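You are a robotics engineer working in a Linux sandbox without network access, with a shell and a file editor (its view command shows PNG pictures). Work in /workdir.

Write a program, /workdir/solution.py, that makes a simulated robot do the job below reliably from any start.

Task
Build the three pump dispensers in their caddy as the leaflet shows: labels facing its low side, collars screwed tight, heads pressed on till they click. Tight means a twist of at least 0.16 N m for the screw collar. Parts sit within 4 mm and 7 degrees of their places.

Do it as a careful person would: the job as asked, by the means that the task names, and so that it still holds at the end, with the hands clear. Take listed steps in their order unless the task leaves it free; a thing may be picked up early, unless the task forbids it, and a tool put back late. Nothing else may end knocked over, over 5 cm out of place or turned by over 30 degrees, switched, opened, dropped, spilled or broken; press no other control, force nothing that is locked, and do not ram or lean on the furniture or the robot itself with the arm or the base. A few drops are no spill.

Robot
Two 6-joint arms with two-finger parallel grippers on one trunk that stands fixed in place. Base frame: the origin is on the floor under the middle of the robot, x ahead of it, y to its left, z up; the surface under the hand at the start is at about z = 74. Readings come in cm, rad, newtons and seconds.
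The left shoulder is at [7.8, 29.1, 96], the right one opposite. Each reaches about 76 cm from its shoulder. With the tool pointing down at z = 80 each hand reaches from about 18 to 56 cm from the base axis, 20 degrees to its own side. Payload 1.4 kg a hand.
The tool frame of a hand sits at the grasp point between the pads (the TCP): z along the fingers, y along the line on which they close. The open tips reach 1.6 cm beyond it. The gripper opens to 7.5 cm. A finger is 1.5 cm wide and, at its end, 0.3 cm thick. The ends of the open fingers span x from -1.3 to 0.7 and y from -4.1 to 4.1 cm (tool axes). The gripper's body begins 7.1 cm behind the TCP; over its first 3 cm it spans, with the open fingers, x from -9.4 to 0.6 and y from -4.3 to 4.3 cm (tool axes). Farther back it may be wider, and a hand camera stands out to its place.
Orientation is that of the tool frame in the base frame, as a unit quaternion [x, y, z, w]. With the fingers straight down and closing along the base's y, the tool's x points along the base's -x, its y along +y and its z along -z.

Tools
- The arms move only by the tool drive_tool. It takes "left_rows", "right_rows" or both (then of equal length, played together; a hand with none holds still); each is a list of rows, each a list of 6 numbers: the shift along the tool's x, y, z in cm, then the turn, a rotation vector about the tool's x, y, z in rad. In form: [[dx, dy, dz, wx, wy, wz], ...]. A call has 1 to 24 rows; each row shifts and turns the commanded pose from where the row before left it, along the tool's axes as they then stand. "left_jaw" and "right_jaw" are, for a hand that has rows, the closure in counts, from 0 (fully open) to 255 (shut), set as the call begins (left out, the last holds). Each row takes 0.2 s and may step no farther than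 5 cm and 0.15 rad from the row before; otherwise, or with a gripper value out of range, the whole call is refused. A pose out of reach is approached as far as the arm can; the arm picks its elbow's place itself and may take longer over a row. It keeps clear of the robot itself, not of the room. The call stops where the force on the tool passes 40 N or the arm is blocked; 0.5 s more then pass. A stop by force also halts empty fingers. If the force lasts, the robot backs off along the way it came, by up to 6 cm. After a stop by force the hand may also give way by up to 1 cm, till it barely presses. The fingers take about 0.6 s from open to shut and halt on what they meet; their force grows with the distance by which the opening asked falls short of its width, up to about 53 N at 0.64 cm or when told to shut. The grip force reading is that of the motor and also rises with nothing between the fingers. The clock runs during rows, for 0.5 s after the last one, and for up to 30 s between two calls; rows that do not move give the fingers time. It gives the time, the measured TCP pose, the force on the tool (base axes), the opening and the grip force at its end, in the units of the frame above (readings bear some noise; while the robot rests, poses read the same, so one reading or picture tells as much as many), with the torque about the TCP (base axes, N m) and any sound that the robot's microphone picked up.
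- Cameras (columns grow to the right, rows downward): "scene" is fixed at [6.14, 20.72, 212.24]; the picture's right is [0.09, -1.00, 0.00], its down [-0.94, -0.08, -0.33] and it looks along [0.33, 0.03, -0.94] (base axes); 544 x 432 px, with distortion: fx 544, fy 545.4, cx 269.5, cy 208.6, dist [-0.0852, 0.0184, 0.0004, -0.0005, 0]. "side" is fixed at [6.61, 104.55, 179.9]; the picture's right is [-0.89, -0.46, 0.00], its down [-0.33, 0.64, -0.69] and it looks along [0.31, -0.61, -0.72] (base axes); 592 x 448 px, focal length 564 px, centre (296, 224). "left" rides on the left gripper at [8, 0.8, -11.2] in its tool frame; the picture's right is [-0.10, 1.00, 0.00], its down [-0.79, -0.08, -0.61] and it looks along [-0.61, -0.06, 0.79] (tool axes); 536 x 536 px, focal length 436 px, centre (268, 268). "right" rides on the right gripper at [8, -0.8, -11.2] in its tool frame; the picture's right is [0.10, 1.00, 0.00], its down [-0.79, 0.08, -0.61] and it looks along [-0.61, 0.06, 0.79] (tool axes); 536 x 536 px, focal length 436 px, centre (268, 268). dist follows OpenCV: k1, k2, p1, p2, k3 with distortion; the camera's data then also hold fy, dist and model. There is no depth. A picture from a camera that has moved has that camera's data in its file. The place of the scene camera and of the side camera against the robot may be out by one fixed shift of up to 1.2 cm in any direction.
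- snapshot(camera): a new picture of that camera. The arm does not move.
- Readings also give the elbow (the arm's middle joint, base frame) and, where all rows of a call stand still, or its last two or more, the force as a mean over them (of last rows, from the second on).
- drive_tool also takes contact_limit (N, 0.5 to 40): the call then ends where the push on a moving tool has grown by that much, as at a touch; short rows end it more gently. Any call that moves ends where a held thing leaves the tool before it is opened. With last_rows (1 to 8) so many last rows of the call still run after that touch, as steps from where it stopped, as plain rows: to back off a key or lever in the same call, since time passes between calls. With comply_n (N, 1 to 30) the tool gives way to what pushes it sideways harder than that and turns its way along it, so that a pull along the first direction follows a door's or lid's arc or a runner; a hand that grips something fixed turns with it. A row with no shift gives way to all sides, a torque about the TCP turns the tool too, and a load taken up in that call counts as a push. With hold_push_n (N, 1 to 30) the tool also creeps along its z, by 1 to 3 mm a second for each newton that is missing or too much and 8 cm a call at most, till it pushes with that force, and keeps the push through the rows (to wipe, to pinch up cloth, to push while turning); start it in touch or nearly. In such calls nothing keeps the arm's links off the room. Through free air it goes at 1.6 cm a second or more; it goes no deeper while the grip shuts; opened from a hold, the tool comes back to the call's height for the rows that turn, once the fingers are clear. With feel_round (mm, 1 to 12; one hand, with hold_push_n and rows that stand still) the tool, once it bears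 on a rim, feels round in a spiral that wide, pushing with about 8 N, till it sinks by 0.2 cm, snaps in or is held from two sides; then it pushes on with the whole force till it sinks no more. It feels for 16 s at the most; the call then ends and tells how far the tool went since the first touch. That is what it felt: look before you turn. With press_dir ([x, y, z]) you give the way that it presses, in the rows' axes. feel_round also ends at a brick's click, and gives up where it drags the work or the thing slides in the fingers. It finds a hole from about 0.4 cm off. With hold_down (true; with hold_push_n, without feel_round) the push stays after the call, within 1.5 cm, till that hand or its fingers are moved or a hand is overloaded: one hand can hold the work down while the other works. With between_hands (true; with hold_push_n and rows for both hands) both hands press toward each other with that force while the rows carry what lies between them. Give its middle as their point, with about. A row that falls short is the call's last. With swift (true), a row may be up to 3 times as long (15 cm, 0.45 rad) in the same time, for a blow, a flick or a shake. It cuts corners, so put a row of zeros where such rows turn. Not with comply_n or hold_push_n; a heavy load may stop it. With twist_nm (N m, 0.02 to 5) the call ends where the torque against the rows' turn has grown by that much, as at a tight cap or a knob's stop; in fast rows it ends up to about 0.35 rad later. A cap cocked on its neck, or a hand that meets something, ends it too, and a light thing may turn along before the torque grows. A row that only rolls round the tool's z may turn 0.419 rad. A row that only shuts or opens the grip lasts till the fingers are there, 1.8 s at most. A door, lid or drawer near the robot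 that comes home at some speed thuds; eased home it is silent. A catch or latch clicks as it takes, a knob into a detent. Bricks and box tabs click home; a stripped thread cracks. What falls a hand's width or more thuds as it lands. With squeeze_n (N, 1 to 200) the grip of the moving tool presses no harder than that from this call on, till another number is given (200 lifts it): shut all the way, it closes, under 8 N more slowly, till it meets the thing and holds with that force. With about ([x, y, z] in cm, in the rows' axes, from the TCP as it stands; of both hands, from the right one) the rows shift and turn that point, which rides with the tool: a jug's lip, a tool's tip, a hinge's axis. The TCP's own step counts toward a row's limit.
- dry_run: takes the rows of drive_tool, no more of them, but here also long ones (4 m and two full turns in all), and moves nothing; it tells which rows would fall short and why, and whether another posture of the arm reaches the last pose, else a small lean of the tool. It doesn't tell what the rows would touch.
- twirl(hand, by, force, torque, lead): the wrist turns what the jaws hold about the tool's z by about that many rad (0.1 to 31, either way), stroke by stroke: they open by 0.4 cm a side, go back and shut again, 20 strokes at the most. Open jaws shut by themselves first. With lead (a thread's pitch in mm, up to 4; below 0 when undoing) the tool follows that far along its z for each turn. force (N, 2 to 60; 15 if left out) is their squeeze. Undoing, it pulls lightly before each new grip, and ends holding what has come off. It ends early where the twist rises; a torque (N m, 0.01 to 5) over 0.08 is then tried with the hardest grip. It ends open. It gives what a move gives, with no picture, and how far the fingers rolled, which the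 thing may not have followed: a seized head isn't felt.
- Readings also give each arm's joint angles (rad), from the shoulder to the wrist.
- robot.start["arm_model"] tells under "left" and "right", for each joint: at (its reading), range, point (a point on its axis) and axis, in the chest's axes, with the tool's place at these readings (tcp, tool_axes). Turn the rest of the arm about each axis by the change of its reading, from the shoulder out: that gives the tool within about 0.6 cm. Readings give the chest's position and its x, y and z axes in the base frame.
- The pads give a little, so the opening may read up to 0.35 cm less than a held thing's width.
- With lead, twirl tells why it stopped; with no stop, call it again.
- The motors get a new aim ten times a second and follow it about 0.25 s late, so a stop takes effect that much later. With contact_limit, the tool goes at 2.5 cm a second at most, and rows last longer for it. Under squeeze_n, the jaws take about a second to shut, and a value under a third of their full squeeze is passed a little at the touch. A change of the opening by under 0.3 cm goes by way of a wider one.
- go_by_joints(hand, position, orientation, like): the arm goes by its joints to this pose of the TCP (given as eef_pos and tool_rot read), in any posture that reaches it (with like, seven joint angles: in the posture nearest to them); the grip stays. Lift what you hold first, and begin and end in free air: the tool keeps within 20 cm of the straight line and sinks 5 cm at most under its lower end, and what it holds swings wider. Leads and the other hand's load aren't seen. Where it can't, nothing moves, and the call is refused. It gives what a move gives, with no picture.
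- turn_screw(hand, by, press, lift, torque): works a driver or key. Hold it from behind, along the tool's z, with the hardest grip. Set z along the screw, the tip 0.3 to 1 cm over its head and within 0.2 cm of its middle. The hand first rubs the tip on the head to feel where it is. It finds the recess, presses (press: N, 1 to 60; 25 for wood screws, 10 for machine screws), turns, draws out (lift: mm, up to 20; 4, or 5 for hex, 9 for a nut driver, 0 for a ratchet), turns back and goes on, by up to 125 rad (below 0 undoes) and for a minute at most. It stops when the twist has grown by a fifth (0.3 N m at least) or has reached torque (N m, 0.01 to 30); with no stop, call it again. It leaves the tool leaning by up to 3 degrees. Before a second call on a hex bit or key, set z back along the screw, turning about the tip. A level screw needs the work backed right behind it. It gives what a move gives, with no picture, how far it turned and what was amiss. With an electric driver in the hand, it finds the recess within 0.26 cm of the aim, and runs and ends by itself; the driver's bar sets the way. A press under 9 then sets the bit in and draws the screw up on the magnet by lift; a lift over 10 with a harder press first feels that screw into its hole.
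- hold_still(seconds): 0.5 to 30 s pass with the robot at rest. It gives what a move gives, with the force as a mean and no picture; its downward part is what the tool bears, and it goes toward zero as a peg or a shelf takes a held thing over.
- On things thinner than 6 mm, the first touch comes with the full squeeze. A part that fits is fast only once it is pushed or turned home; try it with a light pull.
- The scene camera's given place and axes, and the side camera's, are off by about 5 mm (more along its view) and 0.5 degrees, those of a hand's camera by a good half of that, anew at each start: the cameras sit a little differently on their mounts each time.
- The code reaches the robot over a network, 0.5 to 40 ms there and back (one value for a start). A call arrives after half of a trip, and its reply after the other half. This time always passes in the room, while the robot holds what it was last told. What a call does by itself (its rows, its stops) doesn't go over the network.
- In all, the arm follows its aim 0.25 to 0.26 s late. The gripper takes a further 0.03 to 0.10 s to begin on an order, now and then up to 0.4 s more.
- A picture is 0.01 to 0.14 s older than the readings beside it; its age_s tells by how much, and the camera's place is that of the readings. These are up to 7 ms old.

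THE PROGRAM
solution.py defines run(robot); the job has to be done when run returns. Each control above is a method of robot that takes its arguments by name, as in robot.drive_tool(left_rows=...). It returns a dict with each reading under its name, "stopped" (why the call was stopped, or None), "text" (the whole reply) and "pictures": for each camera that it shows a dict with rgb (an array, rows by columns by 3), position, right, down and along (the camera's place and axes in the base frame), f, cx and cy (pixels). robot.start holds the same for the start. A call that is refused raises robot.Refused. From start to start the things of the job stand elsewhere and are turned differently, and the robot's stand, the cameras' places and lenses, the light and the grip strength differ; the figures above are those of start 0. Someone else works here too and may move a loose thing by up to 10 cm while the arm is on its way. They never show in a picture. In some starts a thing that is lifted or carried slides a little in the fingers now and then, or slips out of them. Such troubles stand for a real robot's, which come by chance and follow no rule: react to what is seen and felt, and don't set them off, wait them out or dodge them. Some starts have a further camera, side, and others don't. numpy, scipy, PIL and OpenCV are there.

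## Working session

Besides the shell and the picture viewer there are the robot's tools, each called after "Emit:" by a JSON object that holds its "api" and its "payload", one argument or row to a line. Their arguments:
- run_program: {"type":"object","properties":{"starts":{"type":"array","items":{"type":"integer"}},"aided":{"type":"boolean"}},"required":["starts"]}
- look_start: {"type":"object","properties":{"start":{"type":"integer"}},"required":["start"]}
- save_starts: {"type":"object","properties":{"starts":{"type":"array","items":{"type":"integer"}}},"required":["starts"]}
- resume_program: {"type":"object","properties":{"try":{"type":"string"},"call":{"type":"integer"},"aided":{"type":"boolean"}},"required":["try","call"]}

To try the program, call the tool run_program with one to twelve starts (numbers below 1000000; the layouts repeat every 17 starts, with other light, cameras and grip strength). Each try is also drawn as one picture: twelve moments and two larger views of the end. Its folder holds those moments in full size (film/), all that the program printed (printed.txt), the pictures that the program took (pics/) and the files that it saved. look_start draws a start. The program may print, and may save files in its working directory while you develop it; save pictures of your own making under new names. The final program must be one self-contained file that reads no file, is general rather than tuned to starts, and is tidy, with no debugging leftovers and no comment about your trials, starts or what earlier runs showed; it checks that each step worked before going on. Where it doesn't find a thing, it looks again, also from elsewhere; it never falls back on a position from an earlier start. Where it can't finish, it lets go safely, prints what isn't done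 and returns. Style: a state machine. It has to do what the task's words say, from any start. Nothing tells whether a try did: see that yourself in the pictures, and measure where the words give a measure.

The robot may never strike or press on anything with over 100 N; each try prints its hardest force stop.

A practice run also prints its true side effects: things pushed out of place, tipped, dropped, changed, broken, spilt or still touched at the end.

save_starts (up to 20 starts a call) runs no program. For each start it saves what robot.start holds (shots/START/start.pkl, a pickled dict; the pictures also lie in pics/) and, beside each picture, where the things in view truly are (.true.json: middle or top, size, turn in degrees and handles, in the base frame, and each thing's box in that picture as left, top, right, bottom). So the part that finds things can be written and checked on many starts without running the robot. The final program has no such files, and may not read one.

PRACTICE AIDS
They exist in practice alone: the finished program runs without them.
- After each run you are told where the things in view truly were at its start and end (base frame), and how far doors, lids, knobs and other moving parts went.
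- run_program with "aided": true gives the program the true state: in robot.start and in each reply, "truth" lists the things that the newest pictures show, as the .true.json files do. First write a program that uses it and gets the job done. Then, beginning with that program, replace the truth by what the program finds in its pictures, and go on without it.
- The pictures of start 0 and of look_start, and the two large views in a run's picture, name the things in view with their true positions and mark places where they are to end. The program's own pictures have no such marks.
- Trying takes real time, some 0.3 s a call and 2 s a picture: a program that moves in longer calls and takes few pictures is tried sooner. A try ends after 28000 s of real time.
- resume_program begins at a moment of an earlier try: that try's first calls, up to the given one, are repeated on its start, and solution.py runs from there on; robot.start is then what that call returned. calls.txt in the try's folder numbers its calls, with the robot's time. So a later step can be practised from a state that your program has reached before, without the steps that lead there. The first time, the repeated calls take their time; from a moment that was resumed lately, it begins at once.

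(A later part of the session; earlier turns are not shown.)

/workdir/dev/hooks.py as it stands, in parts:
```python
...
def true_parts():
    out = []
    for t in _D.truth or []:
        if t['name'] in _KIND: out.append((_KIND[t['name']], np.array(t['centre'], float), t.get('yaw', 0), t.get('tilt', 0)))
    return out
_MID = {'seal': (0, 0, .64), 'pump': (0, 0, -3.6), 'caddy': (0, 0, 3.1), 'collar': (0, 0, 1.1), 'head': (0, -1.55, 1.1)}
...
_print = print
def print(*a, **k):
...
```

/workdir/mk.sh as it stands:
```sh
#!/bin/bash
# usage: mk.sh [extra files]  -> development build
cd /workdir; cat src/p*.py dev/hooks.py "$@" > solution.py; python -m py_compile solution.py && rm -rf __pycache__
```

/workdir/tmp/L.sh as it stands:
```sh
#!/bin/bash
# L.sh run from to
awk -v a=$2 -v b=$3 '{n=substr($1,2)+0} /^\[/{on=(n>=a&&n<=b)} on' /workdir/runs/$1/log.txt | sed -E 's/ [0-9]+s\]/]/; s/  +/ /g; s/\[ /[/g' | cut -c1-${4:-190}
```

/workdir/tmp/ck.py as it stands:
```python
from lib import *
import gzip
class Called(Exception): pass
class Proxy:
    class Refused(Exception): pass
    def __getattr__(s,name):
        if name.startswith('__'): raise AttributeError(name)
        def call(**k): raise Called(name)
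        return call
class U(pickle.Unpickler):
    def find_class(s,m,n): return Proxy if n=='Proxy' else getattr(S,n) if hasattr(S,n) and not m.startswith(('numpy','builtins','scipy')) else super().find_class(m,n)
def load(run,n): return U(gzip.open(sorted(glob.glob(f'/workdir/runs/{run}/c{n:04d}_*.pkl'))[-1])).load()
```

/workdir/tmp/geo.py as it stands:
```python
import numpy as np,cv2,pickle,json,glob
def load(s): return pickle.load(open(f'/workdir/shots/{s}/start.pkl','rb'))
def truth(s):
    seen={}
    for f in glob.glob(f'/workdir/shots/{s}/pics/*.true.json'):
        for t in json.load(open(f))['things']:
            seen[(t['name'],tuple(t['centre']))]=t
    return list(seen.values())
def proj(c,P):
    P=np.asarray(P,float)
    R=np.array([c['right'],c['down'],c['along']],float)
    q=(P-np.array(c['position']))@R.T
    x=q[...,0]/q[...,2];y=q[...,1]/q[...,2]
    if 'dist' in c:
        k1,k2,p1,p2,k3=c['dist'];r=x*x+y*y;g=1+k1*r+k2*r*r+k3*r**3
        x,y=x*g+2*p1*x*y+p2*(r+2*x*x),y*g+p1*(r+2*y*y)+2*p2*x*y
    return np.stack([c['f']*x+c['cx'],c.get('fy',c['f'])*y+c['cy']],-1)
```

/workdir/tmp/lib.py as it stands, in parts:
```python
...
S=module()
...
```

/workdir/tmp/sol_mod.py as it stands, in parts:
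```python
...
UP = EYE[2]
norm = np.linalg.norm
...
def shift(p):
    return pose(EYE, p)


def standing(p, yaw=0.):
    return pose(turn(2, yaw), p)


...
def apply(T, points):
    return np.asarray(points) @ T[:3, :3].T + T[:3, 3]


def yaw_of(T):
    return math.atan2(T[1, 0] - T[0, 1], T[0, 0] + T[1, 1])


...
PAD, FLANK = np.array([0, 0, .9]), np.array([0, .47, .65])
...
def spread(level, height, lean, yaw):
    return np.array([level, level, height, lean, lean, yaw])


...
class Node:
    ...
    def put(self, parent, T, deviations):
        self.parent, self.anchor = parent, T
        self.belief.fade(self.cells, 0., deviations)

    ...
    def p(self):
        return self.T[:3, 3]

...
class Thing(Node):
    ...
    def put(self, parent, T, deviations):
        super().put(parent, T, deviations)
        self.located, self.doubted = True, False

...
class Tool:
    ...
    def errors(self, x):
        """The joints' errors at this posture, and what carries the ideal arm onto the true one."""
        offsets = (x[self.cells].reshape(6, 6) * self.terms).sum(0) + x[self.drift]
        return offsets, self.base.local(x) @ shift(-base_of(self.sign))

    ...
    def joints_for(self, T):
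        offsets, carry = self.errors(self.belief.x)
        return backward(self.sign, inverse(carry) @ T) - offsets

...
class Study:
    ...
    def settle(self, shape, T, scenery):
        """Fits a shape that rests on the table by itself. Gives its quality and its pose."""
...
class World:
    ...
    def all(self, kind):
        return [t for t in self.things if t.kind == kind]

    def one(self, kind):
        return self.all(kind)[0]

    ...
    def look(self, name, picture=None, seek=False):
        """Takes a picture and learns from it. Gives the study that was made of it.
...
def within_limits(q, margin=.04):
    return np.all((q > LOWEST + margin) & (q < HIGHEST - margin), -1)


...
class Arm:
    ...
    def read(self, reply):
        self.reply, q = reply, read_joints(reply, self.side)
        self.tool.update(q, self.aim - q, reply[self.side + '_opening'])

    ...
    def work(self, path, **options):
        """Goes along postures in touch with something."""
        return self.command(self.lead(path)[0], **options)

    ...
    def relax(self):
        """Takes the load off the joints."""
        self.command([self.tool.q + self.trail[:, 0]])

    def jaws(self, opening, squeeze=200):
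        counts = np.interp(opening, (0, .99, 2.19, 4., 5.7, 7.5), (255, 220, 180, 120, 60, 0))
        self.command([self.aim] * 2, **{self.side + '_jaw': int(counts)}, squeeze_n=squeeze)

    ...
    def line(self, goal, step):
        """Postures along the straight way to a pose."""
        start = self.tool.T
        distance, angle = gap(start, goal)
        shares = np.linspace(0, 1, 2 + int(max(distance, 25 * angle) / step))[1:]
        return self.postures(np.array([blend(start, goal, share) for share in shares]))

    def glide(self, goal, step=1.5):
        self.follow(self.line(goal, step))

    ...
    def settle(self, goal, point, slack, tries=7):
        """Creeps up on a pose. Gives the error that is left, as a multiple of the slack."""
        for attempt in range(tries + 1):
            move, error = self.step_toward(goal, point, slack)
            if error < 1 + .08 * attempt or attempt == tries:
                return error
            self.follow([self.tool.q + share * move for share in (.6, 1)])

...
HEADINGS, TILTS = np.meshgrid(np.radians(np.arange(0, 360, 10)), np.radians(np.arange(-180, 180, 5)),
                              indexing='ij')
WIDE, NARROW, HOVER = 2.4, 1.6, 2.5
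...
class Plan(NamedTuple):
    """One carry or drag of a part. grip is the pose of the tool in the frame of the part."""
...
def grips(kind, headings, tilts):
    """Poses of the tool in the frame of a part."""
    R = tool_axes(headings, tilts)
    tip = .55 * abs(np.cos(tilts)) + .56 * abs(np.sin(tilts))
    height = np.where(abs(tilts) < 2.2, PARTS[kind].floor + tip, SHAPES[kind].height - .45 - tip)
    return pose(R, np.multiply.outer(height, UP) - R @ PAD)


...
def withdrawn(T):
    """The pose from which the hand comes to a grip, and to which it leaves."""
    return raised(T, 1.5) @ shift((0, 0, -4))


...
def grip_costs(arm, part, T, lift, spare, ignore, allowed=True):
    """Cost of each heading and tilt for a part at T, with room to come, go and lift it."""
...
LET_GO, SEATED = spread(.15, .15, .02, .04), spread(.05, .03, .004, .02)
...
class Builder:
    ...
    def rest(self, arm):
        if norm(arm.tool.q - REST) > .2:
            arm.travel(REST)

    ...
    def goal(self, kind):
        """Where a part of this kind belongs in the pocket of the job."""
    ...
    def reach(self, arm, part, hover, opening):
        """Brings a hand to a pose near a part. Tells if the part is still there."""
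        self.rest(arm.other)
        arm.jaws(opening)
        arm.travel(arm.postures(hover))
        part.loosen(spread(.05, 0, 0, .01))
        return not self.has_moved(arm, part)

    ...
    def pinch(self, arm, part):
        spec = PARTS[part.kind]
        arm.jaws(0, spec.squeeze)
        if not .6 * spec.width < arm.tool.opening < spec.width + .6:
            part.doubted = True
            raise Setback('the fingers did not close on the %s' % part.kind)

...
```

```bash
cd /workdir; export OMP_NUM_THREADS=1 OPENBLAS_NUM_THREADS=1; tmp/L.sh 017_start21 676 694 | grep -vE "settle|jaws" | head -40; grep -E "RELAY" runs/017_start21/log.txt | cut -c1-200;  tmp/L.sh 017_start23 78 112 | head -70; cat tmp/t_plan.py tmp/t_dr.py
```

```text
[676] look left 1.0s fin1.00 fin0.98 gre0.92 blu1.00 cad0.84 bro0.38 col0.94 col0.88 hea0.99 hea0.90 pum0.88 MISS collar
[676] head true [39.9 41.7 91.8] yaw 178.0 tilt 1 err [-0.3 -0.29 0.06] dyaw 1.1 lean 1.2 Q0.99/0.80 
[676] brown true [39.8 40.1 81.3] yaw 1.0 tilt 0 err [-0.15 -0.13 0.03] dyaw -0.8 lean 0.7
[676] == verify head of the brown bottle 
[676] == choose head of the brown bottle 
[677] look scene 0.3s cad0.49
[678] look side 0.5s gre0.48
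[678] == approach head of the blue bottle left cost 7.86 tilt -31 [61.55 16.29 74. ] RELAY [57.27 18.87 74. ] 
[681] look left 0.1s hea0.97
[681] head true [62. 17.9 75.1] yaw 171.0 tilt 0 err [-0.21 -0.07 -0.01] dyaw 0.4 lean 0.0 Q0.97/1.00 
[681] == drag head of the blue bottle 
[683] look left 0.1s hea0.92
[683] head true [62. 17.9 75.1] yaw 171.0 tilt 0 err [-0.21 -0.08 -0.01] dyaw 0.4 lean 0.0 Q0.92/1.00 
[687] look left 0.1s hea0.55
[687] head true [62. 17.9 75.1] yaw 171.0 tilt 0 err [-0.21 -0.09 -0.01] dyaw 0.4 lean 0.0 Q0.55/0.98 
[688] st F [3.2, -0.8, 2.4] M [0.02, 0.03, 0.02] lag [-22 -4 14 21 11 -41] open 0.01 off 5.01 -0.00 
[690] look left 0.1s hea0.82
[690] head true [58.1 19.9 75.1] yaw 162.0 tilt 0 err [-0.25 -0.04 -0.01] dyaw 0.4 lean 0.0 Q0.82/0.86 
[690] == choose head of the blue bottle 
[691] look scene 0.4s gre0.44 cad0.48 col0.49 hea0.40
[692] look side 0.5s 
[692] PRINT head of the blue bottle: no hand can take it
[692] == recover head of the blue bottle 
[692] == choose head of the blue bottle 
[693] look scene 0.5s cad0.48 hea0.40 hea0.45
[694] look side 0.5s 
[694] PRINT head of the blue bottle: no hand can take it
[694] == recover head of the blue bottle 
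[694] == choose head of the blue bottle 
[678 2424s] == approach head of the blue bottle left cost 7.86 tilt -31 [61.55 16.29 74.  ] RELAY [57.27 18.87 74.  ] 
[80] look left 0.3s blu0.93 vblu3.0
[80] blue true [57.2 87. 80.1] yaw 96.0 tilt 0 err [1.13 0.49 0.01] dyaw -0.0 lean 0.0 Q0.93/0.46 
[80] == drag blue bottle 
[84] settle 3 calls err 2.72 [-0.26 -0.39 -0.97]
[85] look left 0.2s blu0.94 vblu3.0
[85] blue true [57.2 87. 80.1] yaw 96.0 tilt 0 err [1.15 0.5 0.01] dyaw -0.1 lean 0.0 Q0.94/0.60 
[89] settle 3 calls err 0.66 [0.01 -0.11 -0.12]
[90] look left 0.1s blu0.78 vblu3.0
[90] blue true [57.2 87. 80.1] yaw 96.0 tilt 0 err [1.17 0.52 0.01] dyaw -0.0 lean 0.0 Q0.78/0.58 
[90] PRINT blue bottle: a pose is out of reach of the left arm
[90] blue true [57.2 87. 80.1] yaw 96.0 tilt 0 err [1.17 0.52 0.01] dyaw -0.0 lean 0.0
[90] == recover blue bottle 
[92] jaws (4.02,) 3.97 0.0
[93] == choose blue bottle 
[94] look scene 1.2s MISS seal MISS seal
[95] look side 0.4s 
[95] PRINT blue bottle: no hand can take it
[95] == recover blue bottle 
[95] == choose blue bottle 
[96] look scene 1.4s MISS seal MISS seal
[97] look side 0.4s 
[97] PRINT blue bottle: no hand can take it
[97] == recover blue bottle 
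[97] == choose blue bottle 
[98] look scene 1.3s MISS seal MISS seal
[99] look side 0.4s 
[99] PRINT blue bottle: no hand can take it
[99] == recover blue bottle 
[99] == choose blue bottle 
[100] look scene 1.3s MISS seal MISS seal
[101] look side 0.4s 
[101] PRINT blue bottle: no hand can take it
[101] == recover blue bottle 
[101] == choose blue bottle 
[102] look scene 1.1s sea0.41 MISS seal
[103] look side 0.4s 
[103] PRINT blue bottle: no hand can take it
[103] == recover blue bottle 
[103] == choose blue bottle 
[104] look scene 1.2s sea0.41 MISS seal
[105] look side 0.4s 
[105] == approach blue bottle left cost 8.52 tilt -74 [58.56 87.36 74.02] RELAY [61.12 78.73 74.02] 
[106] jaws (0,) 0.0 41.6
[108] look left 0.1s blu0.86 vblu3.0
[108] blue true [57.4 86.9 80.1] yaw 96.0 tilt 0 err [1.18 0.5 0.02] dyaw 0.0 lean 0.0 Q0.86/0.45 
[108] == drag blue bottle 
[110] settle 1 calls err 0.29 [-0. -0.07 -0.09]
[111] look left 0.2s blu0.63 vblu3.0
[111] blue true [57.4 86.9 80.1] yaw 96.0 tilt 0 err [1.22 0.52 0.02] dyaw 0.2 lean 0.0 Q0.63/0.53 
[111] PRINT blue bottle: a pose is out of reach of the left arm
[111] blue true [57.4 86.9 80.1] yaw 96.0 tilt 0 err [1.22 0.52 0.02] dyaw 0.2 lean 0.0
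[111] == recover blue bottle 
from lib import *
from geo import load,truth
def world_from_truth(s):
    st=load(s);b=S.Builder(types.SimpleNamespace(start=st));w=b.world
    for n in ('scene','side'):
        if n in st['pictures']: w.look(n,st['pictures'][n],seek=True)
    for t in w.things:
        if t.kind not in('rack','leaflet','pump'):t.located=False
    pumps=[p for k,p,yaw in true_poses(truth(s)) if k=='pump']
    if len(pumps)==3:
        for t in w.all('pump'):t.located=False
        w.stand(w.one('rack'),S.standing((*np.mean(pumps,0)[:2],74),np.pi/2))
    for k,p,yaw in true_poses(truth(s)):
        if k=='pump':continue
        t=next((t for t in w.all(k) if not t.located),None)
        if t:t.put(None,S.standing((p[0],p[1],74),yaw),S.ON_TABLE*.1);w.footprints.append(p[:2])
    return b
def tilt(g): return math.degrees(math.atan2(-g[2,0],-g[2,2]))
if __name__=='__main__':
  for s in map(int,sys.argv[1:]):
    b=world_from_truth(s);w=b.world;o=[];t0=time.time()
    for job in b.jobs:
        b.job=job;txt=job.kind[:2]
        for _ in range(4):
            parts=b.loose_parts()
            if not parts:txt+=' none';break
            p=b.best_plan(parts)
            if not p.arm:txt+=' FAIL %s'%parts[0].p;break
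            txt+=' %s%s%s%.1f/%.0f'%('' if p.part.kind==job.kind else '<%s %s>'%(p.part.kind,p.place.T[:2,3]),'' if p.place.anchor else 'drag' if p.place.entry==0 else 'relay',p.arm.side[0].upper(),p.cost,tilt(p.grip))
            p.part.put(p.place.anchor,p.place.local,S.ON_TABLE*.1)
            if p.place.anchor:
                p.part.fitted=True
                if job.kind=='collar':
                    k=min((S.plan_strokes(a,p.part) for a in b.arms),key=lambda k:k.cost);txt+=' [%s %.0f %.1f]'%(k.arm.side[0],np.degrees(k.tilt),k.first-k.last)
                break
        o.append(txt)
    print(s,'%.0fs'%(time.time()-t0),' | '.join(o),flush=True)
from t_plan import *
def case(s,kind,xy):
    b=world_from_truth(s);w=b.world
    t=min(w.all(kind),key=lambda t:np.linalg.norm(t.p[:2]-xy) if t.located else 2)
    t.put(None,t.T if t.located else S.standing((*xy,74)),S.ON_TABLE*.1)
    gone=S.COLOURS+(('seal','pump','collar') if kind!='seal' else ())+(kind,)
    for o in w.things:
        if o is not t and o.kind in gone:o.located=False
    return b,w,t
CASES=((16,'collar',(67.5,-1.6),1),(0,'collar',(73.3,-4.6),1),(14,'head',(75.67,-10.62),1),(6,'seal',(39.6,92.9),0),(15,'head',(57.28,14),0),(2,'collar',(59.4,1.4),1))
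if __name__=='__main__':
  for s,kind,xy,side in CASES:
    b,w,t=case(s,kind,xy);a=b.arms[side]
    st,ways=S.drag_poses(t);room=S.Room(a,[t],False)
    q=a.tool.joints_for(st);ok=S.within_limits(q,.06);st,ways,q=st[ok],ways[ok],q[ok]
    hand=S.hand_balls(0);hand[:,3]-=S.ramp(hand[:,2],-4,-1)
    g=room.clearance(q,hand);gw=room.clearance(a.tool.joints_for(S.withdrawn(st)),hand)
    d=np.round(np.degrees(np.arctan2(ways[:,1],ways[:,0]))%360/20)*20
    print(s,t.p,'rack',w.one('rack').p,[round(S.pick_costs(x,t).min(),1) for x in b.arms])
    for v in np.unique(d):
        m=np.flatnonzero(d==v);k=m[g[m].argmax()]
        if g[k]<0: continue
        mv=[l*ways[k] for l in (5,8,12)]
        print('  dir',v,len(m),'best %.2f wd %.2f'%(g[k],gw[k]),'tilt %.0f'%np.degrees(np.arccos(-st[k,2,2])),q[k],'ends',np.array([room.clearance(a.tool.joints_for(S.shift(x)@st[k:k+1]),hand)[0] for x in mv]),'onward',np.array([min(S.grip_costs(y,t,S.shift(x)@t.T,2.5,2.4,[t]).min() for y in b.arms) for x in mv]))
```

```bash
cd /workdir; export OMP_NUM_THREADS=1 OPENBLAS_NUM_THREADS=1; ls runs/017_start23 | grep -E "^c00[6-9]"; tmp/L.sh 017_start23 66 80 | grep -vE "settle|jaws"; cat > tmp/t_b.py <<'E'
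import ck
from lib import *
b=ck.load('017_start23',93);w=b.world;a=b.arms[0];t=w.one('blue')
print(t.p,a.tool.base.T,a.tool.errors(w.belief.x)[0])
for tt in w.things: print(tt.kind,tt.located,tt.p)
T=t.T@S.grips('blue',S.HEADINGS,S.TILTS)
q=a.tool.joints_for(T);ok=S.within_limits(q,.0)
print(ok.sum(),np.isfinite(q).all(-1).sum())
print(np.c_[np.degrees(S.HEADINGS[ok]),np.degrees(S.TILTS[ok]),q[ok]])
print(np.linalg.norm(t.p[:2]-a.tool.base.p[:2]))
import pickle
st=pickle.load(open('/workdir/runs/017_start23/rec.pkl','rb'))
print(st['chest position'],st['arm_model']['left'])
E
python tmp/t_b.py
```

```text
c0074_choose.pkl
c0074_verify.pkl
c0076_approach.pkl
c0080_drag.pkl
c0090_recover.pkl
c0093_choose.pkl
c0095_choose.pkl
c0095_recover.pkl
c0097_choose.pkl
c0097_recover.pkl
c0099_choose.pkl
c0099_recover.pkl
[66] look left 0.3s gre0.93 cad1.00 bro0.97 vcad1.6
[66] brown true [46.2 44.4 81.8] yaw 90.0 tilt 0 err [1.11 0.51 -0.03] dyaw 1.2 lean 0.5 Q0.97/0.57 inhand [0.03 -0.03 0.13] [0.1 0.2 0.1]
[66] caddy true [46.1 44.3 77.1] yaw 90.0 tilt 0 err [1.12 0.45 0.01] dyaw 0.4 lean 0.0
[70] == release brown bottle 
[74] look left 0.4s fin0.93 fin0.93 gre0.94 cad1.00 bro1.00 vcad1.6
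[74] brown true [46.2 44.2 81.3] yaw 90.0 tilt 0 err [1.11 0.48 -0.04] dyaw 0.1 lean 0.2 Q1.00/0.61 
[74] caddy true [46.1 44.3 77.1] yaw 90.0 tilt 0 err [1.14 0.46 0.01] dyaw 0.5 lean 0.0
[74] == verify brown bottle 
[74] == choose brown bottle 
[75] look scene 1.0s MISS seal
[76] look side 1.8s gre0.48 MISS seal
[76] == approach blue bottle left cost 6.52 tilt -74 [58.27 87.44 74.01] RELAY [60.25 80.73 74.01] 
[80] look left 0.3s blu0.93 vblu3.0
[80] blue true [57.2 87. 80.1] yaw 96.0 tilt 0 err [1.13 0.49 0.01] dyaw -0.0 lean 0.0 Q0.93/0.46 
[80] == drag blue bottle 
[58.37 87.52 74.01] [[ 1.   -0.   -0.02  5.46]
 [ 0.    1.    0.   30.23]
 [ 0.02 -0.    1.   96.18]
 [ 0.    0.    0.    1.  ]] [-0.    0.02 -0.01 -0.06  0.01  0.01]
green True [47.25 36.84 75.24]
blue True [58.37 87.52 74.01]
seal True [32.34 45.1  73.99]
seal True [42.25 61.33 73.99]
seal True [40.63 93.26 73.99]
caddy True [47.25 44.76 74.01]
brown True [47.3 44.7 75.2]
rack True [51.16 17.43 74.  ]
collar True [26.9  30.83 74.01]
collar True [32.18 13.88 74.  ]
collar True [55.23  5.6  74.  ]
head True [27.65 37.37 74.  ]
head True [33.63 22.63 74.  ]
head True [44.55 25.25 73.99]
pump True [51.17 11.39 85.99]
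pump True [51.07 17.41 86.  ]
pump True [51.11 23.4  86.  ]
leaflet True [66. 39. 74.]
2 4
[[310.    90.    -0.83   1.61   0.4   -0.39   1.53  -0.02]
 [310.    95.    -0.83   1.66   0.38  -0.51   1.53  -0.02]]
77.98683883026989
[-0.0, -0.0, 96.01] {'at': [-1.00583, 0.04555, 0.0, 1.75249, 1.33378, 1.57533, -0.99798], 'range': [[-2.58309, 3.01942], [-1.53589, 2.05949], [0.0, 0.0], [0.03491, 3.05433], [-1.53589, 1.53589], [0.03491, 3.10669], [-2.05949, 2.05949]], 'point': [[6.0, 30.0, -4.09], [7.07, 31.69, 0.0], [7.07, 31.69, 0.0], [7.72, 32.7, 26.37], [21.22, 54.0, 26.7], [23.37, 57.4, 19.34], [21.26, 54.11, 15.77]], 'axis': [[0.0, 0.0, -1.0], [-0.8446, 0.5354, 0.0], [0.0, 0.0, 0.0], [-0.8446, 0.5354, 0.0], [-0.8446, 0.5354, 0.0], [0.5354, 0.8446, 0.0099], [-0.0014, -0.0108, 0.9999]], 'slides': [False, False, False, False, False, False, False], 'tcp': [16.88, 54.21, 2.66], 'tool_axes': [[-1.0, -0.0078, -0.0015], [-0.0079, 0.9999, 0.0108], [0.0014, 0.0108, -0.9999]]}
```

```bash
cd /workdir; ls runs/017_start33 | grep -E "^c0" | tail -4; tail -12 runs/017_start33/log.txt | cut -c1-200; tail -3 runs/017_start33/calls.txt; ls dev; cat dev/$(ls -t dev | grep '^x' | head -1); ls runs/017_start17 | grep -E "^c0" | tail -2; tail -5 runs/017_start26/log.txt | cut -c1-200;  ls runs/017_start26 | grep -E "^c0" | tail -4
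```

```text
c0811_work_in.pkl
c0813_press.pkl
c0819_choose.pkl
c0819_verify.pkl
[815 2882s]   st  F [1.4, -0.2, 12.8] M [0.16, -0.1, -0.02] lag [ -22   65   57   42 -102  -27] open 2.36 off 0.30 0.11 
[815 2882s] == release head of the blue bottle 
[817 2888s]   jaws (3.96,) 3.94 0.1
[819 2893s] look left 1.4s fin0.97 fin0.99 col0.77 hea0.55 hea0.89
[819 2893s]       head true [46.6 33.9 91.7] yaw -156.0 tilt 6 err [ 0.64 -3.08  0.11] dyaw 154.8 lean 0.9 Q0.55/1.00 
[819 2893s]       blue true [47.3 32.5 81.3] yaw 177.0 tilt 0 err [ 0.04 -0.13  0.01] dyaw 3.9 lean 0.3
[819 2893s] == verify head of the blue bottle 
[819 2893s] == choose head of the blue bottle 
[819 2893s] == finish  
[821 2900s] PRINT All three dispensers are built.
[821 2900s]       head true [46.6 33.9 91.7] yaw -156.0 tilt 6 err [ 0.73 -3.05  0.01] dyaw 154.8 lean 0.3
[821 2900s] END cpu 278
819 1361.2 s snapshot
820 1368.4 s drive_tool
821 1369.5 s drive_tool
ex1.py
ex2.py
ex3.py
ex4.py
ex_base.py
hooks.py
kin0.py
vis0.py
x1.py
x2.py
x3.py


# ---- experiment: ways to drag
def truth_of(t):
    c = apply(t.T, _MID.get(t.kind, (0, 0, 6.1)))
    return min([a for a in true_parts() if a[0] == t.kind], key=lambda a: norm(a[1] - c))[1:]
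def note(*a):
    say('TRIAL', *a)
    with open('trials.txt', 'a') as f: f.write(repr(a) + '\n')
class X: k = 0; rng = None; info = None; push = 2.5
TIPS = np.vstack([FINGERS[s].pieces[0].points[:8] for s in (1, -1)])
def poses_for(part, how, way):
    if how[0] == 'W':
        st, ways = drag_poses(part)
        ang = np.arccos(np.clip(ways @ way, -1, 1))
        return st[abs(ang - how[1]) < .15]
    top = apply(part.T, part.shape.middle * (1, 0, 1)); top[2] = apply(part.T, part.shape.points)[:, 2].max()
    R = tool_axes(*grid(HEADINGS[:, 0], np.radians(np.arange(8, 70, 6)), np.arange(-2., 2.1, .4)))
    pts = TIPS @ np.swapaxes(R, 1, 2); w = np.exp(-(pts[..., 2] - pts[..., 2].min(1)[:, None]) / .08)
    low = (pts * w[..., None]).sum(1) / w.sum(1)[:, None]
    return pose(R, top - way * (PARTS[part.kind].width / 2 - how[1]) - low)
def choose(self):
    X.rng = X.rng or np.random.default_rng(int(1e4 * abs(self.caddy.p[0])) % 1000); rng = X.rng
    self.overview()
    for _ in range(200):
        kind = ['collar', 'head', 'collar', 'head', 'seal'][rng.integers(5)]
        how = [('P', .4), ('W', 0), ('P', .4), ('W', .75)][X.k % 4]
        parts = [t for t in self.world.all(kind) if t.located and t.T[2, 2] > .99 and not t.doubted]
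        if not parts: continue
        part = parts[rng.integers(len(parts))]; arm = self.arms[rng.integers(2)]
        way = turn(2, rng.uniform(0, 6.28))[:, 0]; move = 5 * way
        if room_round(self.world, part.middle + np.linspace(0, 1.3, 8)[:, None] * move, part).min() < part.shape.radius + 2: continue
        if not 32 < (part.p + move)[0] < 62: continue
        st = poses_for(part, how, way)
        tilt = np.degrees(np.arccos(-st[:, 2, 2]))
        st = st[(tilt > 45) & (tilt < 63)] if rng.uniform() < .6 else st[tilt < 30]
        if not len(st): continue
        c = awkwardness(Room(arm, [part], False), [st, raised(st, 2), withdrawn(st), shift(move) @ st, shift(move / 2) @ st], 0)
        c = c + rng.uniform(0, 1, len(c))
        if c.min() > 2: continue
        T = st[c.argmin()]
        self.job = next(j for j in self.jobs if j.kind == kind)
        self.plan = Plan(c.min(), arm, part, inverse(part.T) @ T, Place(None, shift(move) @ part.T, 0.))
        X.k += 1; X.push = [2., 5.][rng.integers(2)]
        X.info = (kind, how, X.push, round(math.degrees(math.acos(-T[2, 2]))), round(float(way @ T[:3, 2]), 2), round(float(way @ T[:3, 0]), 2))
        return self.approach
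    return None
Builder.choose = choose
def drag(self):
    _, arm, part, grip, place = self.plan
    tool, move = arm.tool, place.T[:3, 3] - part.p
    self.way_out = arm, withdrawn(part.T @ grip)
    for height, slack in ((1, .2),):
        arm.glide(raised(part.T @ grip, height))
        arm.settle(raised(part.T @ grip, height), PAD, spread(slack, .4, .06, .1), 3)
        self.world.look(arm.side)
    p0 = truth_of(part)[0]; start = part.T @ grip; way = move / 5; side = np.cross(UP, way)
    arm.work([*arm.line(start, .4), tool.joints_for(start) + arm.strain(apply(start, PAD), X.push)])
    t0 = apply(tool.T, PAD); e = t0 - apply(start, PAD)
    pull = tool.joints_for(shift(np.linspace(0, 1, 12)[:, None] * move) @ start)
    arm.work(pull + arm.strain(apply(start, PAD), X.push))
    t1 = apply(tool.T, PAD)
    part.put(None, shift((t1 - t0) * (1, 1, 0)) @ part.T, ON_TABLE)
    self.world.tumbled.add(part.kind)
    self.leave(arm)
    self.world.look(arm.side)
    p1, _, tilt = truth_of(part)
    f = lambda v: np.round([v @ way, v @ side, v[2]], 2).tolist()
    note(*X.info, 'touch', f(e), 'finger', f(t1 - t0), 'part', f(p1 - p0), 'tilt', tilt)
    return self.choose
Builder.drag = drag
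def stop_at(b): return b.setbacks >= 10 or _D.n > 230
c0782_choose.pkl
c0782_verify.pkl
[770 2760s] == choose head of the blue bottle 
[770 2760s] == finish  
[772 2768s] PRINT All three dispensers are built.
[772 2768s]       head true [40.2 24.3 91.8] yaw -178.0 tilt 0 err [ 0.17 -0.32 -0.08] dyaw -0.1 lean 0.1
[772 2768s] END cpu 232
c0763_work_in.pkl
c0764_press.pkl
c0770_choose.pkl
c0770_verify.pkl
```

```bash
cd /workdir; cat > dev/x4.py <<'E'


# ---- experiment: does a fitted head turn on its stem?
RESUME = '/workdir/runs/017_start33/c0819_choose.pkl'
def truth_of(t):
    c = apply(t.T, _MID.get(t.kind, (0, 0, 6.1)))
    return min([a for a in true_parts() if a[0] == t.kind], key=lambda a: norm(a[1] - c))[1:]
def twist(b):
    w = b.world
    for job, by in ((b.jobs[-1], -.4), (b.jobs[-1], -.8), (b.jobs[-3], .21), (b.jobs[-2], .0)):
        b.job = job; head = job.part; bottle = head.parent
        w.look('scene')
        yaw = math.radians(truth_of(head)[1]) - yaw_of(bottle.T)
        head.put(bottle, standing(15.4 * UP, yaw), SEATED)
        _print(str(job), 'before', truth_of(head), truth_of(bottle), file=sys.stdout)
        offers = [(grip_costs(arm, head, head.T, 2, NARROW, [head], abs(np.sin(HEADINGS)) > .9) + 3 * (TILTS - .1) ** 2, arm) for arm in b.arms]
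        cost, arm = min(offers, key=lambda o: o[0].min()); k = np.unravel_index(cost.argmin(), cost.shape)
        grip = grips('head', HEADINGS[k], TILTS[k])
        b.plan = Plan(0, arm, head, grip, b.goal('head'))
        b.reach(arm, head, withdrawn(head.T @ grip), 2.4 + NARROW)
        arm.glide(head.T @ grip, .7); arm.settle(head.T @ grip, PAD, spread(.15, .14, .025, .05), 5)
        b.pinch(arm, head)
        T0 = arm.tool.T
        for s in np.linspace(0, by, 4)[1:]:
            arm.work(arm.line(standing(head.p, s) @ shift(-head.p) @ T0, .7))
            w.robot.snapshot(camera='scene')
            _print('  turned %.0f' % math.degrees(s), truth_of(head), truth_of(bottle)[1:], arm.reply[arm.side + '_moment'], file=sys.stdout)
        arm.relax(); arm.jaws(4); arm.glide(withdrawn(arm.tool.T)); b.rest(arm)
        w.robot.snapshot(camera='scene')
        _print('  after', truth_of(head), truth_of(bottle), file=sys.stdout)
    return None
def resumed(b): b.state = lambda: twist(b)
E
./mk.sh dev/x4.py
```

```text
(no output)
```

Emit:
{"api": "resume_program", "payload": {
  "try": "017_start33",
  "call": 819,
  "aided": true
}}

```text
start 33: the program ran to its end; ended at 1342 s after 14 calls; force stops 1, the hardest at 42 N; side effects: none; picture: runs/018_start33/film.png
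truly, at the start (base frame, cm): caddy middle [39.6, 32.4, 77.1], turned 0.0 degrees; green bottle middle [39.3, 61.2, 80.1], turned -115.0 degrees; neck seal middle [31.2, 50.4, 74.6], turned 97.0 degrees; pump middle [55.0, 8.0, 82.4], turned -90.0 degrees; brown bottle middle [60.0, 48.6, 80.1], turned 10.0 degrees; neck seal middle [48.4, 52.3, 74.6], turned -96.0 degrees; pump middle [55.0, 2.0, 82.4], turned -90.0 degrees; blue bottle middle [36.9, 43.3, 80.1], turned 108.0 degrees; neck seal middle [29.9, 40.4, 74.6], turned 77.0 degrees; pump middle [55.0, -4.0, 82.4], turned -90.0 degrees; screw collar middle [36.7, 2.2, 75.1], turned 86.0 degrees; pump head middle [52.8, 40.0, 75.1], turned 73.0 degrees; screw collar middle [67.5, -1.6, 75.1], turned 39.0 degrees; pump head middle [53.8, -18.1, 75.1], turned -108.0 degrees; screw collar middle [26.1, -3.7, 75.1], turned -34.0 degrees; pump head middle [47.9, 3.3, 75.1], turned -176.0 degrees
truly, at the end (base frame, cm): caddy middle [43.8, 26.2, 77.1], turned -90.0 degrees; green bottle middle [43.7, 34.1, 81.3], turned 91.0 degrees; neck seal middle [22.4, 57.4, 74.6], turned -50.0 degrees; pump middle [55.0, 8.0, 82.4], turned -90.0 degrees; brown bottle middle [43.7, 26.2, 81.3], turned -91.0 degrees; neck seal middle [44.6, 55.4, 74.6], turned -177.0 degrees; pump middle [55.0, 2.0, 82.4], turned -90.0 degrees; blue bottle middle [48.9, 56.0, 76.5], turned 153.0 degrees; neck seal middle [30.2, 49.6, 74.6], turned 100.0 degrees; pump middle [55.0, -4.0, 82.4], turned -90.0 degrees; screw collar middle [37.8, 1.8, 75.1], turned 89.0 degrees; pump head middle [54.9, 42.7, 75.1], turned -4.0 degrees; screw collar middle [65.7, -5.8, 75.1], turned 40.0 degrees; pump head middle [34.3, 4.8, 75.1], turned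 -56.0 degrees; screw collar middle [26.1, -3.7, 75.1], turned -34.0 degrees; pump head middle [47.9, 3.3, 75.1], turned -176.0 degrees
head of the blue bottle before (array([54.9, 42.7, 75.1]), -4.0, 0) (array([48.9, 56. , 76.5]), 153.0, 90)
('[833]', 'All three dispensers are built.') setbacks 1
```

```bash
cd /workdir; python - <<'E'
s=open('dev/x4.py').read()
s=s.replace("RESUME = '/workdir/runs/017_start33/c0819_choose.pkl'\n","")
s=s.replace("((b.jobs[-1], -.4), (b.jobs[-1], -.8), (b.jobs[-3], .21), (b.jobs[-2], .0))","((b.jobs[-1], -.4), (b.jobs[-1], .8), (b.jobs[-1], -.4))")
s=s.replace("def resumed(b): b.state = lambda: twist(b)","def resumed(b): b.jobs = [j for j in b.jobs if j.pocket == 1]\nBuilder.finish = twist")
open('dev/x4.py','w').write(s)
E
./mk.sh dev/x4.py
```

```text
(no output)
```

Emit:
{"api": "run_program", "payload": {
  "starts": [1],
  "aided": true
}}

```text
start 1: the program ran to its end; ended at 512 s after 304 calls; force stops 0; side effects: none; picture: runs/019_start1/film.png
truly, at the start (base frame, cm): caddy middle [37.5, 29.2, 77.1], turned 178.0 degrees; green bottle middle [42.6, 60.2, 80.1], turned -75.0 degrees; neck seal middle [36.3, 40.5, 74.6], turned 134.0 degrees; pump middle [50.0, -7.0, 82.4], turned -90.0 degrees; brown bottle middle [56.4, 35.5, 80.1], turned 94.0 degrees; neck seal middle [33.5, 12.7, 74.6], turned 144.0 degrees; pump middle [50.0, -13.0, 82.4], turned -90.0 degrees; blue bottle middle [44.4, 45.3, 80.1], turned 42.0 degrees; neck seal middle [24.5, 7.9, 74.6], turned 170.0 degrees; pump middle [50.0, -19.0, 82.4], turned -90.0 degrees; screw collar middle [56.4, 17.3, 75.1], turned 77.0 degrees; pump head middle [43.7, 2.5, 75.1], turned 123.0 degrees; screw collar middle [25.2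, -6.1, 75.1], turned 161.0 degrees; pump head middle [25.3, -17.8, 75.1], turned -175.0 degrees; screw collar middle [40.5, 11.4, 75.1], turned -94.0 degrees; pump head middle [39.8, -19.6, 75.1], turned 78.0 degrees
truly, at the end (base frame, cm): caddy middle [37.5, 29.2, 77.1], turned 177.0 degrees; green bottle middle [42.6, 60.2, 80.1], turned -75.0 degrees; neck seal middle [36.3, 40.5, 74.6], turned 134.0 degrees; pump middle [37.5, 29.2, 84.3], turned -122.0 degrees; brown bottle middle [37.5, 29.2, 81.3], turned -10.0 degrees; pump middle [50.0, -13.0, 82.4], turned -90.0 degrees; blue bottle middle [44.4, 45.3, 80.1], turned 42.0 degrees; neck seal middle [24.5, 7.9, 74.6], turned 170.0 degrees; pump middle [50.0, -19.0, 82.4], turned -90.0 degrees; screw collar middle [56.4, 17.3, 75.1], turned 77.0 degrees; pump head middle [37.6, 30.8, 91.8], turned 178.0 degrees; screw collar middle [25.2, -6.1, 75.1], turned 161.0 degrees; pump head middle [25.3, -17.8, 75.1], turned -175.0 degrees; screw collar middle [37.5, 29.2, 87.3], turned -135.0 degrees; pump head middle [39.8, -19.6, 75.1], turned 78.0 degrees
head of the brown bottle before (array([37.6, 30.8, 91.8]), 177.0, 1) (array([37.5, 29.3, 81.3]), -3.0, 0)
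  turned -8 (array([37.8, 30.8, 91.8]), 170.0, 0) (-10.0, 0) [0.0, 0.03, 0.03]
  turned -15 (array([38. , 30.7, 91.8]), 162.0, 0) (-10.0, 0) [0.01, 0.02, 0.04]
  turned -23 (array([38.2, 30.7, 91.8]), 155.0, 0) (-10.0, 0) [0.02, 0.02, 0.07]
  after (array([38.2, 30.6, 91.8]), 155.0, 1) (array([37.5, 29.2, 81.3]), -10.0, 0)
head of the brown bottle before (array([38.2, 30.6, 91.8]), 155.0, 1) (array([37.5, 29.2, 81.3]), -10.0, 0)
  turned 15 (array([37.8, 30.8, 91.8]), 170.0, 1) (5.0, 0) [0.0, -0.04, -0.01]
  turned 31 (array([37.4, 30.8, 91.8]), -175.0, 1) (5.0, 0) [-0.03, 0.01, -0.05]
  turned 46 (array([37. , 30.7, 91.8]), -159.0, 1) (5.0, 0) [-0.05, -0.01, -0.06]
  after (array([37. , 30.7, 91.8]), -160.0, 1) (array([37.5, 29.2, 81.3]), 5.0, 0)
head of the brown bottle before (array([37. , 30.7, 91.8]), -160.0, 1) (array([37.5, 29.2, 81.3]), 5.0, 0)
  turned -8 (array([37.3, 30.7, 91.8]), -167.0, 1) (-3.0, 0) [0.01, -0.02, 0.03]
  turned -15 (array([37.4, 30.7, 91.8]), -175.0, 1) (-10.0, 0) [0.03, -0.02, 0.05]
  turned -23 (array([37.6, 30.7, 91.8]), 178.0, 1) (-10.0, 0) [0.04, -0.01, 0.07]
  after (array([37.6, 30.8, 91.8]), 178.0, 0) (array([37.5, 29.2, 81.3]), -10.0, 0)
('[304]', 'All three dispensers are built.') setbacks 0
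```

```bash
cd /workdir; export OMP_NUM_THREADS=1 OPENBLAS_NUM_THREADS=1; ls runs/019_start1 | grep -vE "^(c|o)[0-9]"; cat > tmp/score.py <<'E'
import sys,pickle,math,numpy as np
def wrap(a,p=360): return (a+p/2)%p-p/2
def verdict(T):
    cad=next(t for t in T if t['name']=='caddy');y=math.radians(cad['yaw']);R=np.array([[math.cos(y),math.sin(y)],[-math.sin(y),math.cos(y)]]);o=[]
    for c,x in zip(('green','brown','blue'),(-8,0,8)):
        def near(name,dy=0):
            L=[(R@(np.array(t['centre'][:2])-cad['centre'][:2])-(x,dy),t) for t in T if t['name']==name]
            return min(L,key=lambda a:np.linalg.norm(a[0])) if L else (np.array([99,99]),dict(yaw=0,centre=[0,0,0]))
        e,t=near(c+' bottle');s='%s (%.1f,%.1f) %+.0f'%(c[:2],*e,wrap(t['yaw']-cad['yaw'],180))
        e,t=near('screw collar');s+=' col%.1f'%t['centre'][2] if np.linalg.norm(e)<2 else ' NOCOL'
        e,t=near('pump head',-1.55);s+=' head%.1f %+.0f t%s'%(t['centre'][2],wrap(t['yaw']-cad['yaw']),t.get('tilt',0)) if np.linalg.norm(e)<4 else ' NOHEAD'
        o.append(s)
    return ' | '.join(o)
if __name__=='__main__':
  for run in sys.argv[1:]:
    f=open(run+'/rec.pkl','rb');last={}
    def upd(T):
        for n in {t['name'] for t in T}:
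            new=[t for t in T if t['name']==n]
            last[n]=new+[t for t in last.get(n,[]) if all(np.linalg.norm(np.subtract(t['centre'],u['centre']))>3.5 for u in new)][:3]
    upd(pickle.load(f).get('truth',[]))
    try:
        while 1: upd(pickle.load(f)[2].get('truth') or [])
    except EOFError: pass
    print(run[-11:],verdict([t for L in last.values() for t in L]))
E
python tmp/score.py runs/017_* runs/016_* 2>&1 | cut -c1-200
```

```text
calls.txt
events.pkl
film
film.png
log.txt
pics
printed.txt
rec.pkl
solution.py
017_start17 gr (0.1,0.1) +0 col87.3 head91.8 +1 t1 | br (0.0,0.0) -5 col87.3 head91.8 +13 t1 | bl (-0.1,-0.1) +0 NOCOL NOHEAD
017_start19 gr (0.1,-0.1) +1 col87.3 head91.8 +2 t0 | br (-0.1,-0.1) -1 col87.3 head91.7 +41 t1 | bl (-0.2,0.2) +2 NOCOL NOHEAD
017_start21 gr (0.3,-0.0) +0 col87.3 head91.8 -1 t0 | br (-0.0,0.1) +1 col87.3 head91.8 -2 t1 | bl (-0.1,-0.1) +2 col87.3 NOHEAD
017_start22 gr (0.1,-0.1) +0 col87.3 head91.8 +0 t1 | br (0.1,0.1) +1 col87.3 NOHEAD | bl (-0.1,-0.1) -2 col87.3 NOHEAD
017_start23 gr (0.1,-0.0) +0 NOCOL NOHEAD | br (-0.1,-0.1) +0 NOCOL NOHEAD | bl (34.6,-11.3) +6 NOCOL NOHEAD
017_start26 gr (0.1,-0.1) +1 col87.3 head91.7 -13 t1 | br (0.0,0.0) -1 col87.3 head91.8 +0 t0 | bl (-0.1,-0.2) +0 col87.3 head91.8 +0 t0
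017_start27 gr (57.1,-1.9) -67 NOCOL NOHEAD | br (36.4,16.5) +12 NOCOL NOHEAD | bl (30.3,-5.0) -70 NOCOL NOHEAD
017_start28 gr (0.2,0.0) -1 col87.3 head91.8 +0 t0 | br (-0.1,-0.0) -1 col87.3 head91.8 +2 t0 | bl (-0.2,0.1) -5 col87.3 head91.8 -2 t1
017_start29 gr (0.1,-0.0) +1 col87.3 head91.8 -1 t1 | br (-0.1,-0.1) +1 col87.3 head91.7 +1 t1 | bl (-0.1,-0.0) +2 NOCOL NOHEAD
017_start31 gr (0.0,0.0) +0 col87.3 head91.8 +0 t1 | br (-0.1,-0.0) +1 col87.3 head91.8 +0 t1 | bl (-0.2,-0.0) +2 col87.3 NOHEAD
017_start32 gr (0.1,0.1) +0 col87.3 head91.8 +1 t0 | br (0.1,-0.0) +2 col87.3 head91.8 +0 t0 | bl (-0.1,0.2) +1 col87.3 head91.8 -1 t1
017_start33 gr (0.0,0.1) +1 col87.3 head91.8 -12 t0 | br (-0.1,0.0) +1 col87.3 head91.8 +0 t0 | bl (-0.3,0.1) -3 col93.5 head91.7 -156 t6
/016_start1 gr (4.0,-31.2) -73 NOCOL NOHEAD | br (-18.7,-7.0) -84 NOCOL NOHEAD | bl (-14.3,-16.3) +44 NOCOL NOHEAD
016_start10 gr (43.1,-19.0) +87 NOCOL NOHEAD | br (31.8,3.1) -14 NOCOL NOHEAD | bl (15.3,-15.9) +83 NOCOL NOHEAD
016_start12 gr (20.3,8.5) +77 NOCOL NOHEAD | br (24.6,-0.8) -32 NOCOL NOHEAD | bl (16.3,17.9) -1 NOCOL NOHEAD
/016_start3 gr (41.6,9.9) +67 NOCOL NOHEAD | br (22.1,18.2) +37 NOCOL NOHEAD | bl (25.9,-9.5) +33 NOCOL NOHEAD
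/016_start5 gr (-11.8,3.3) +37 NOCOL NOHEAD | br (-43.4,-3.6) +77 NOCOL NOHEAD | bl (-44.1,5.4) -46 NOCOL NOHEAD
/016_start9 gr (-4.1,-28.0) +19 NOCOL NOHEAD | br (3.4,-48.3) +72 NOCOL NOHEAD | bl (0.6,-32.0) -87 NOCOL NOHEAD
```

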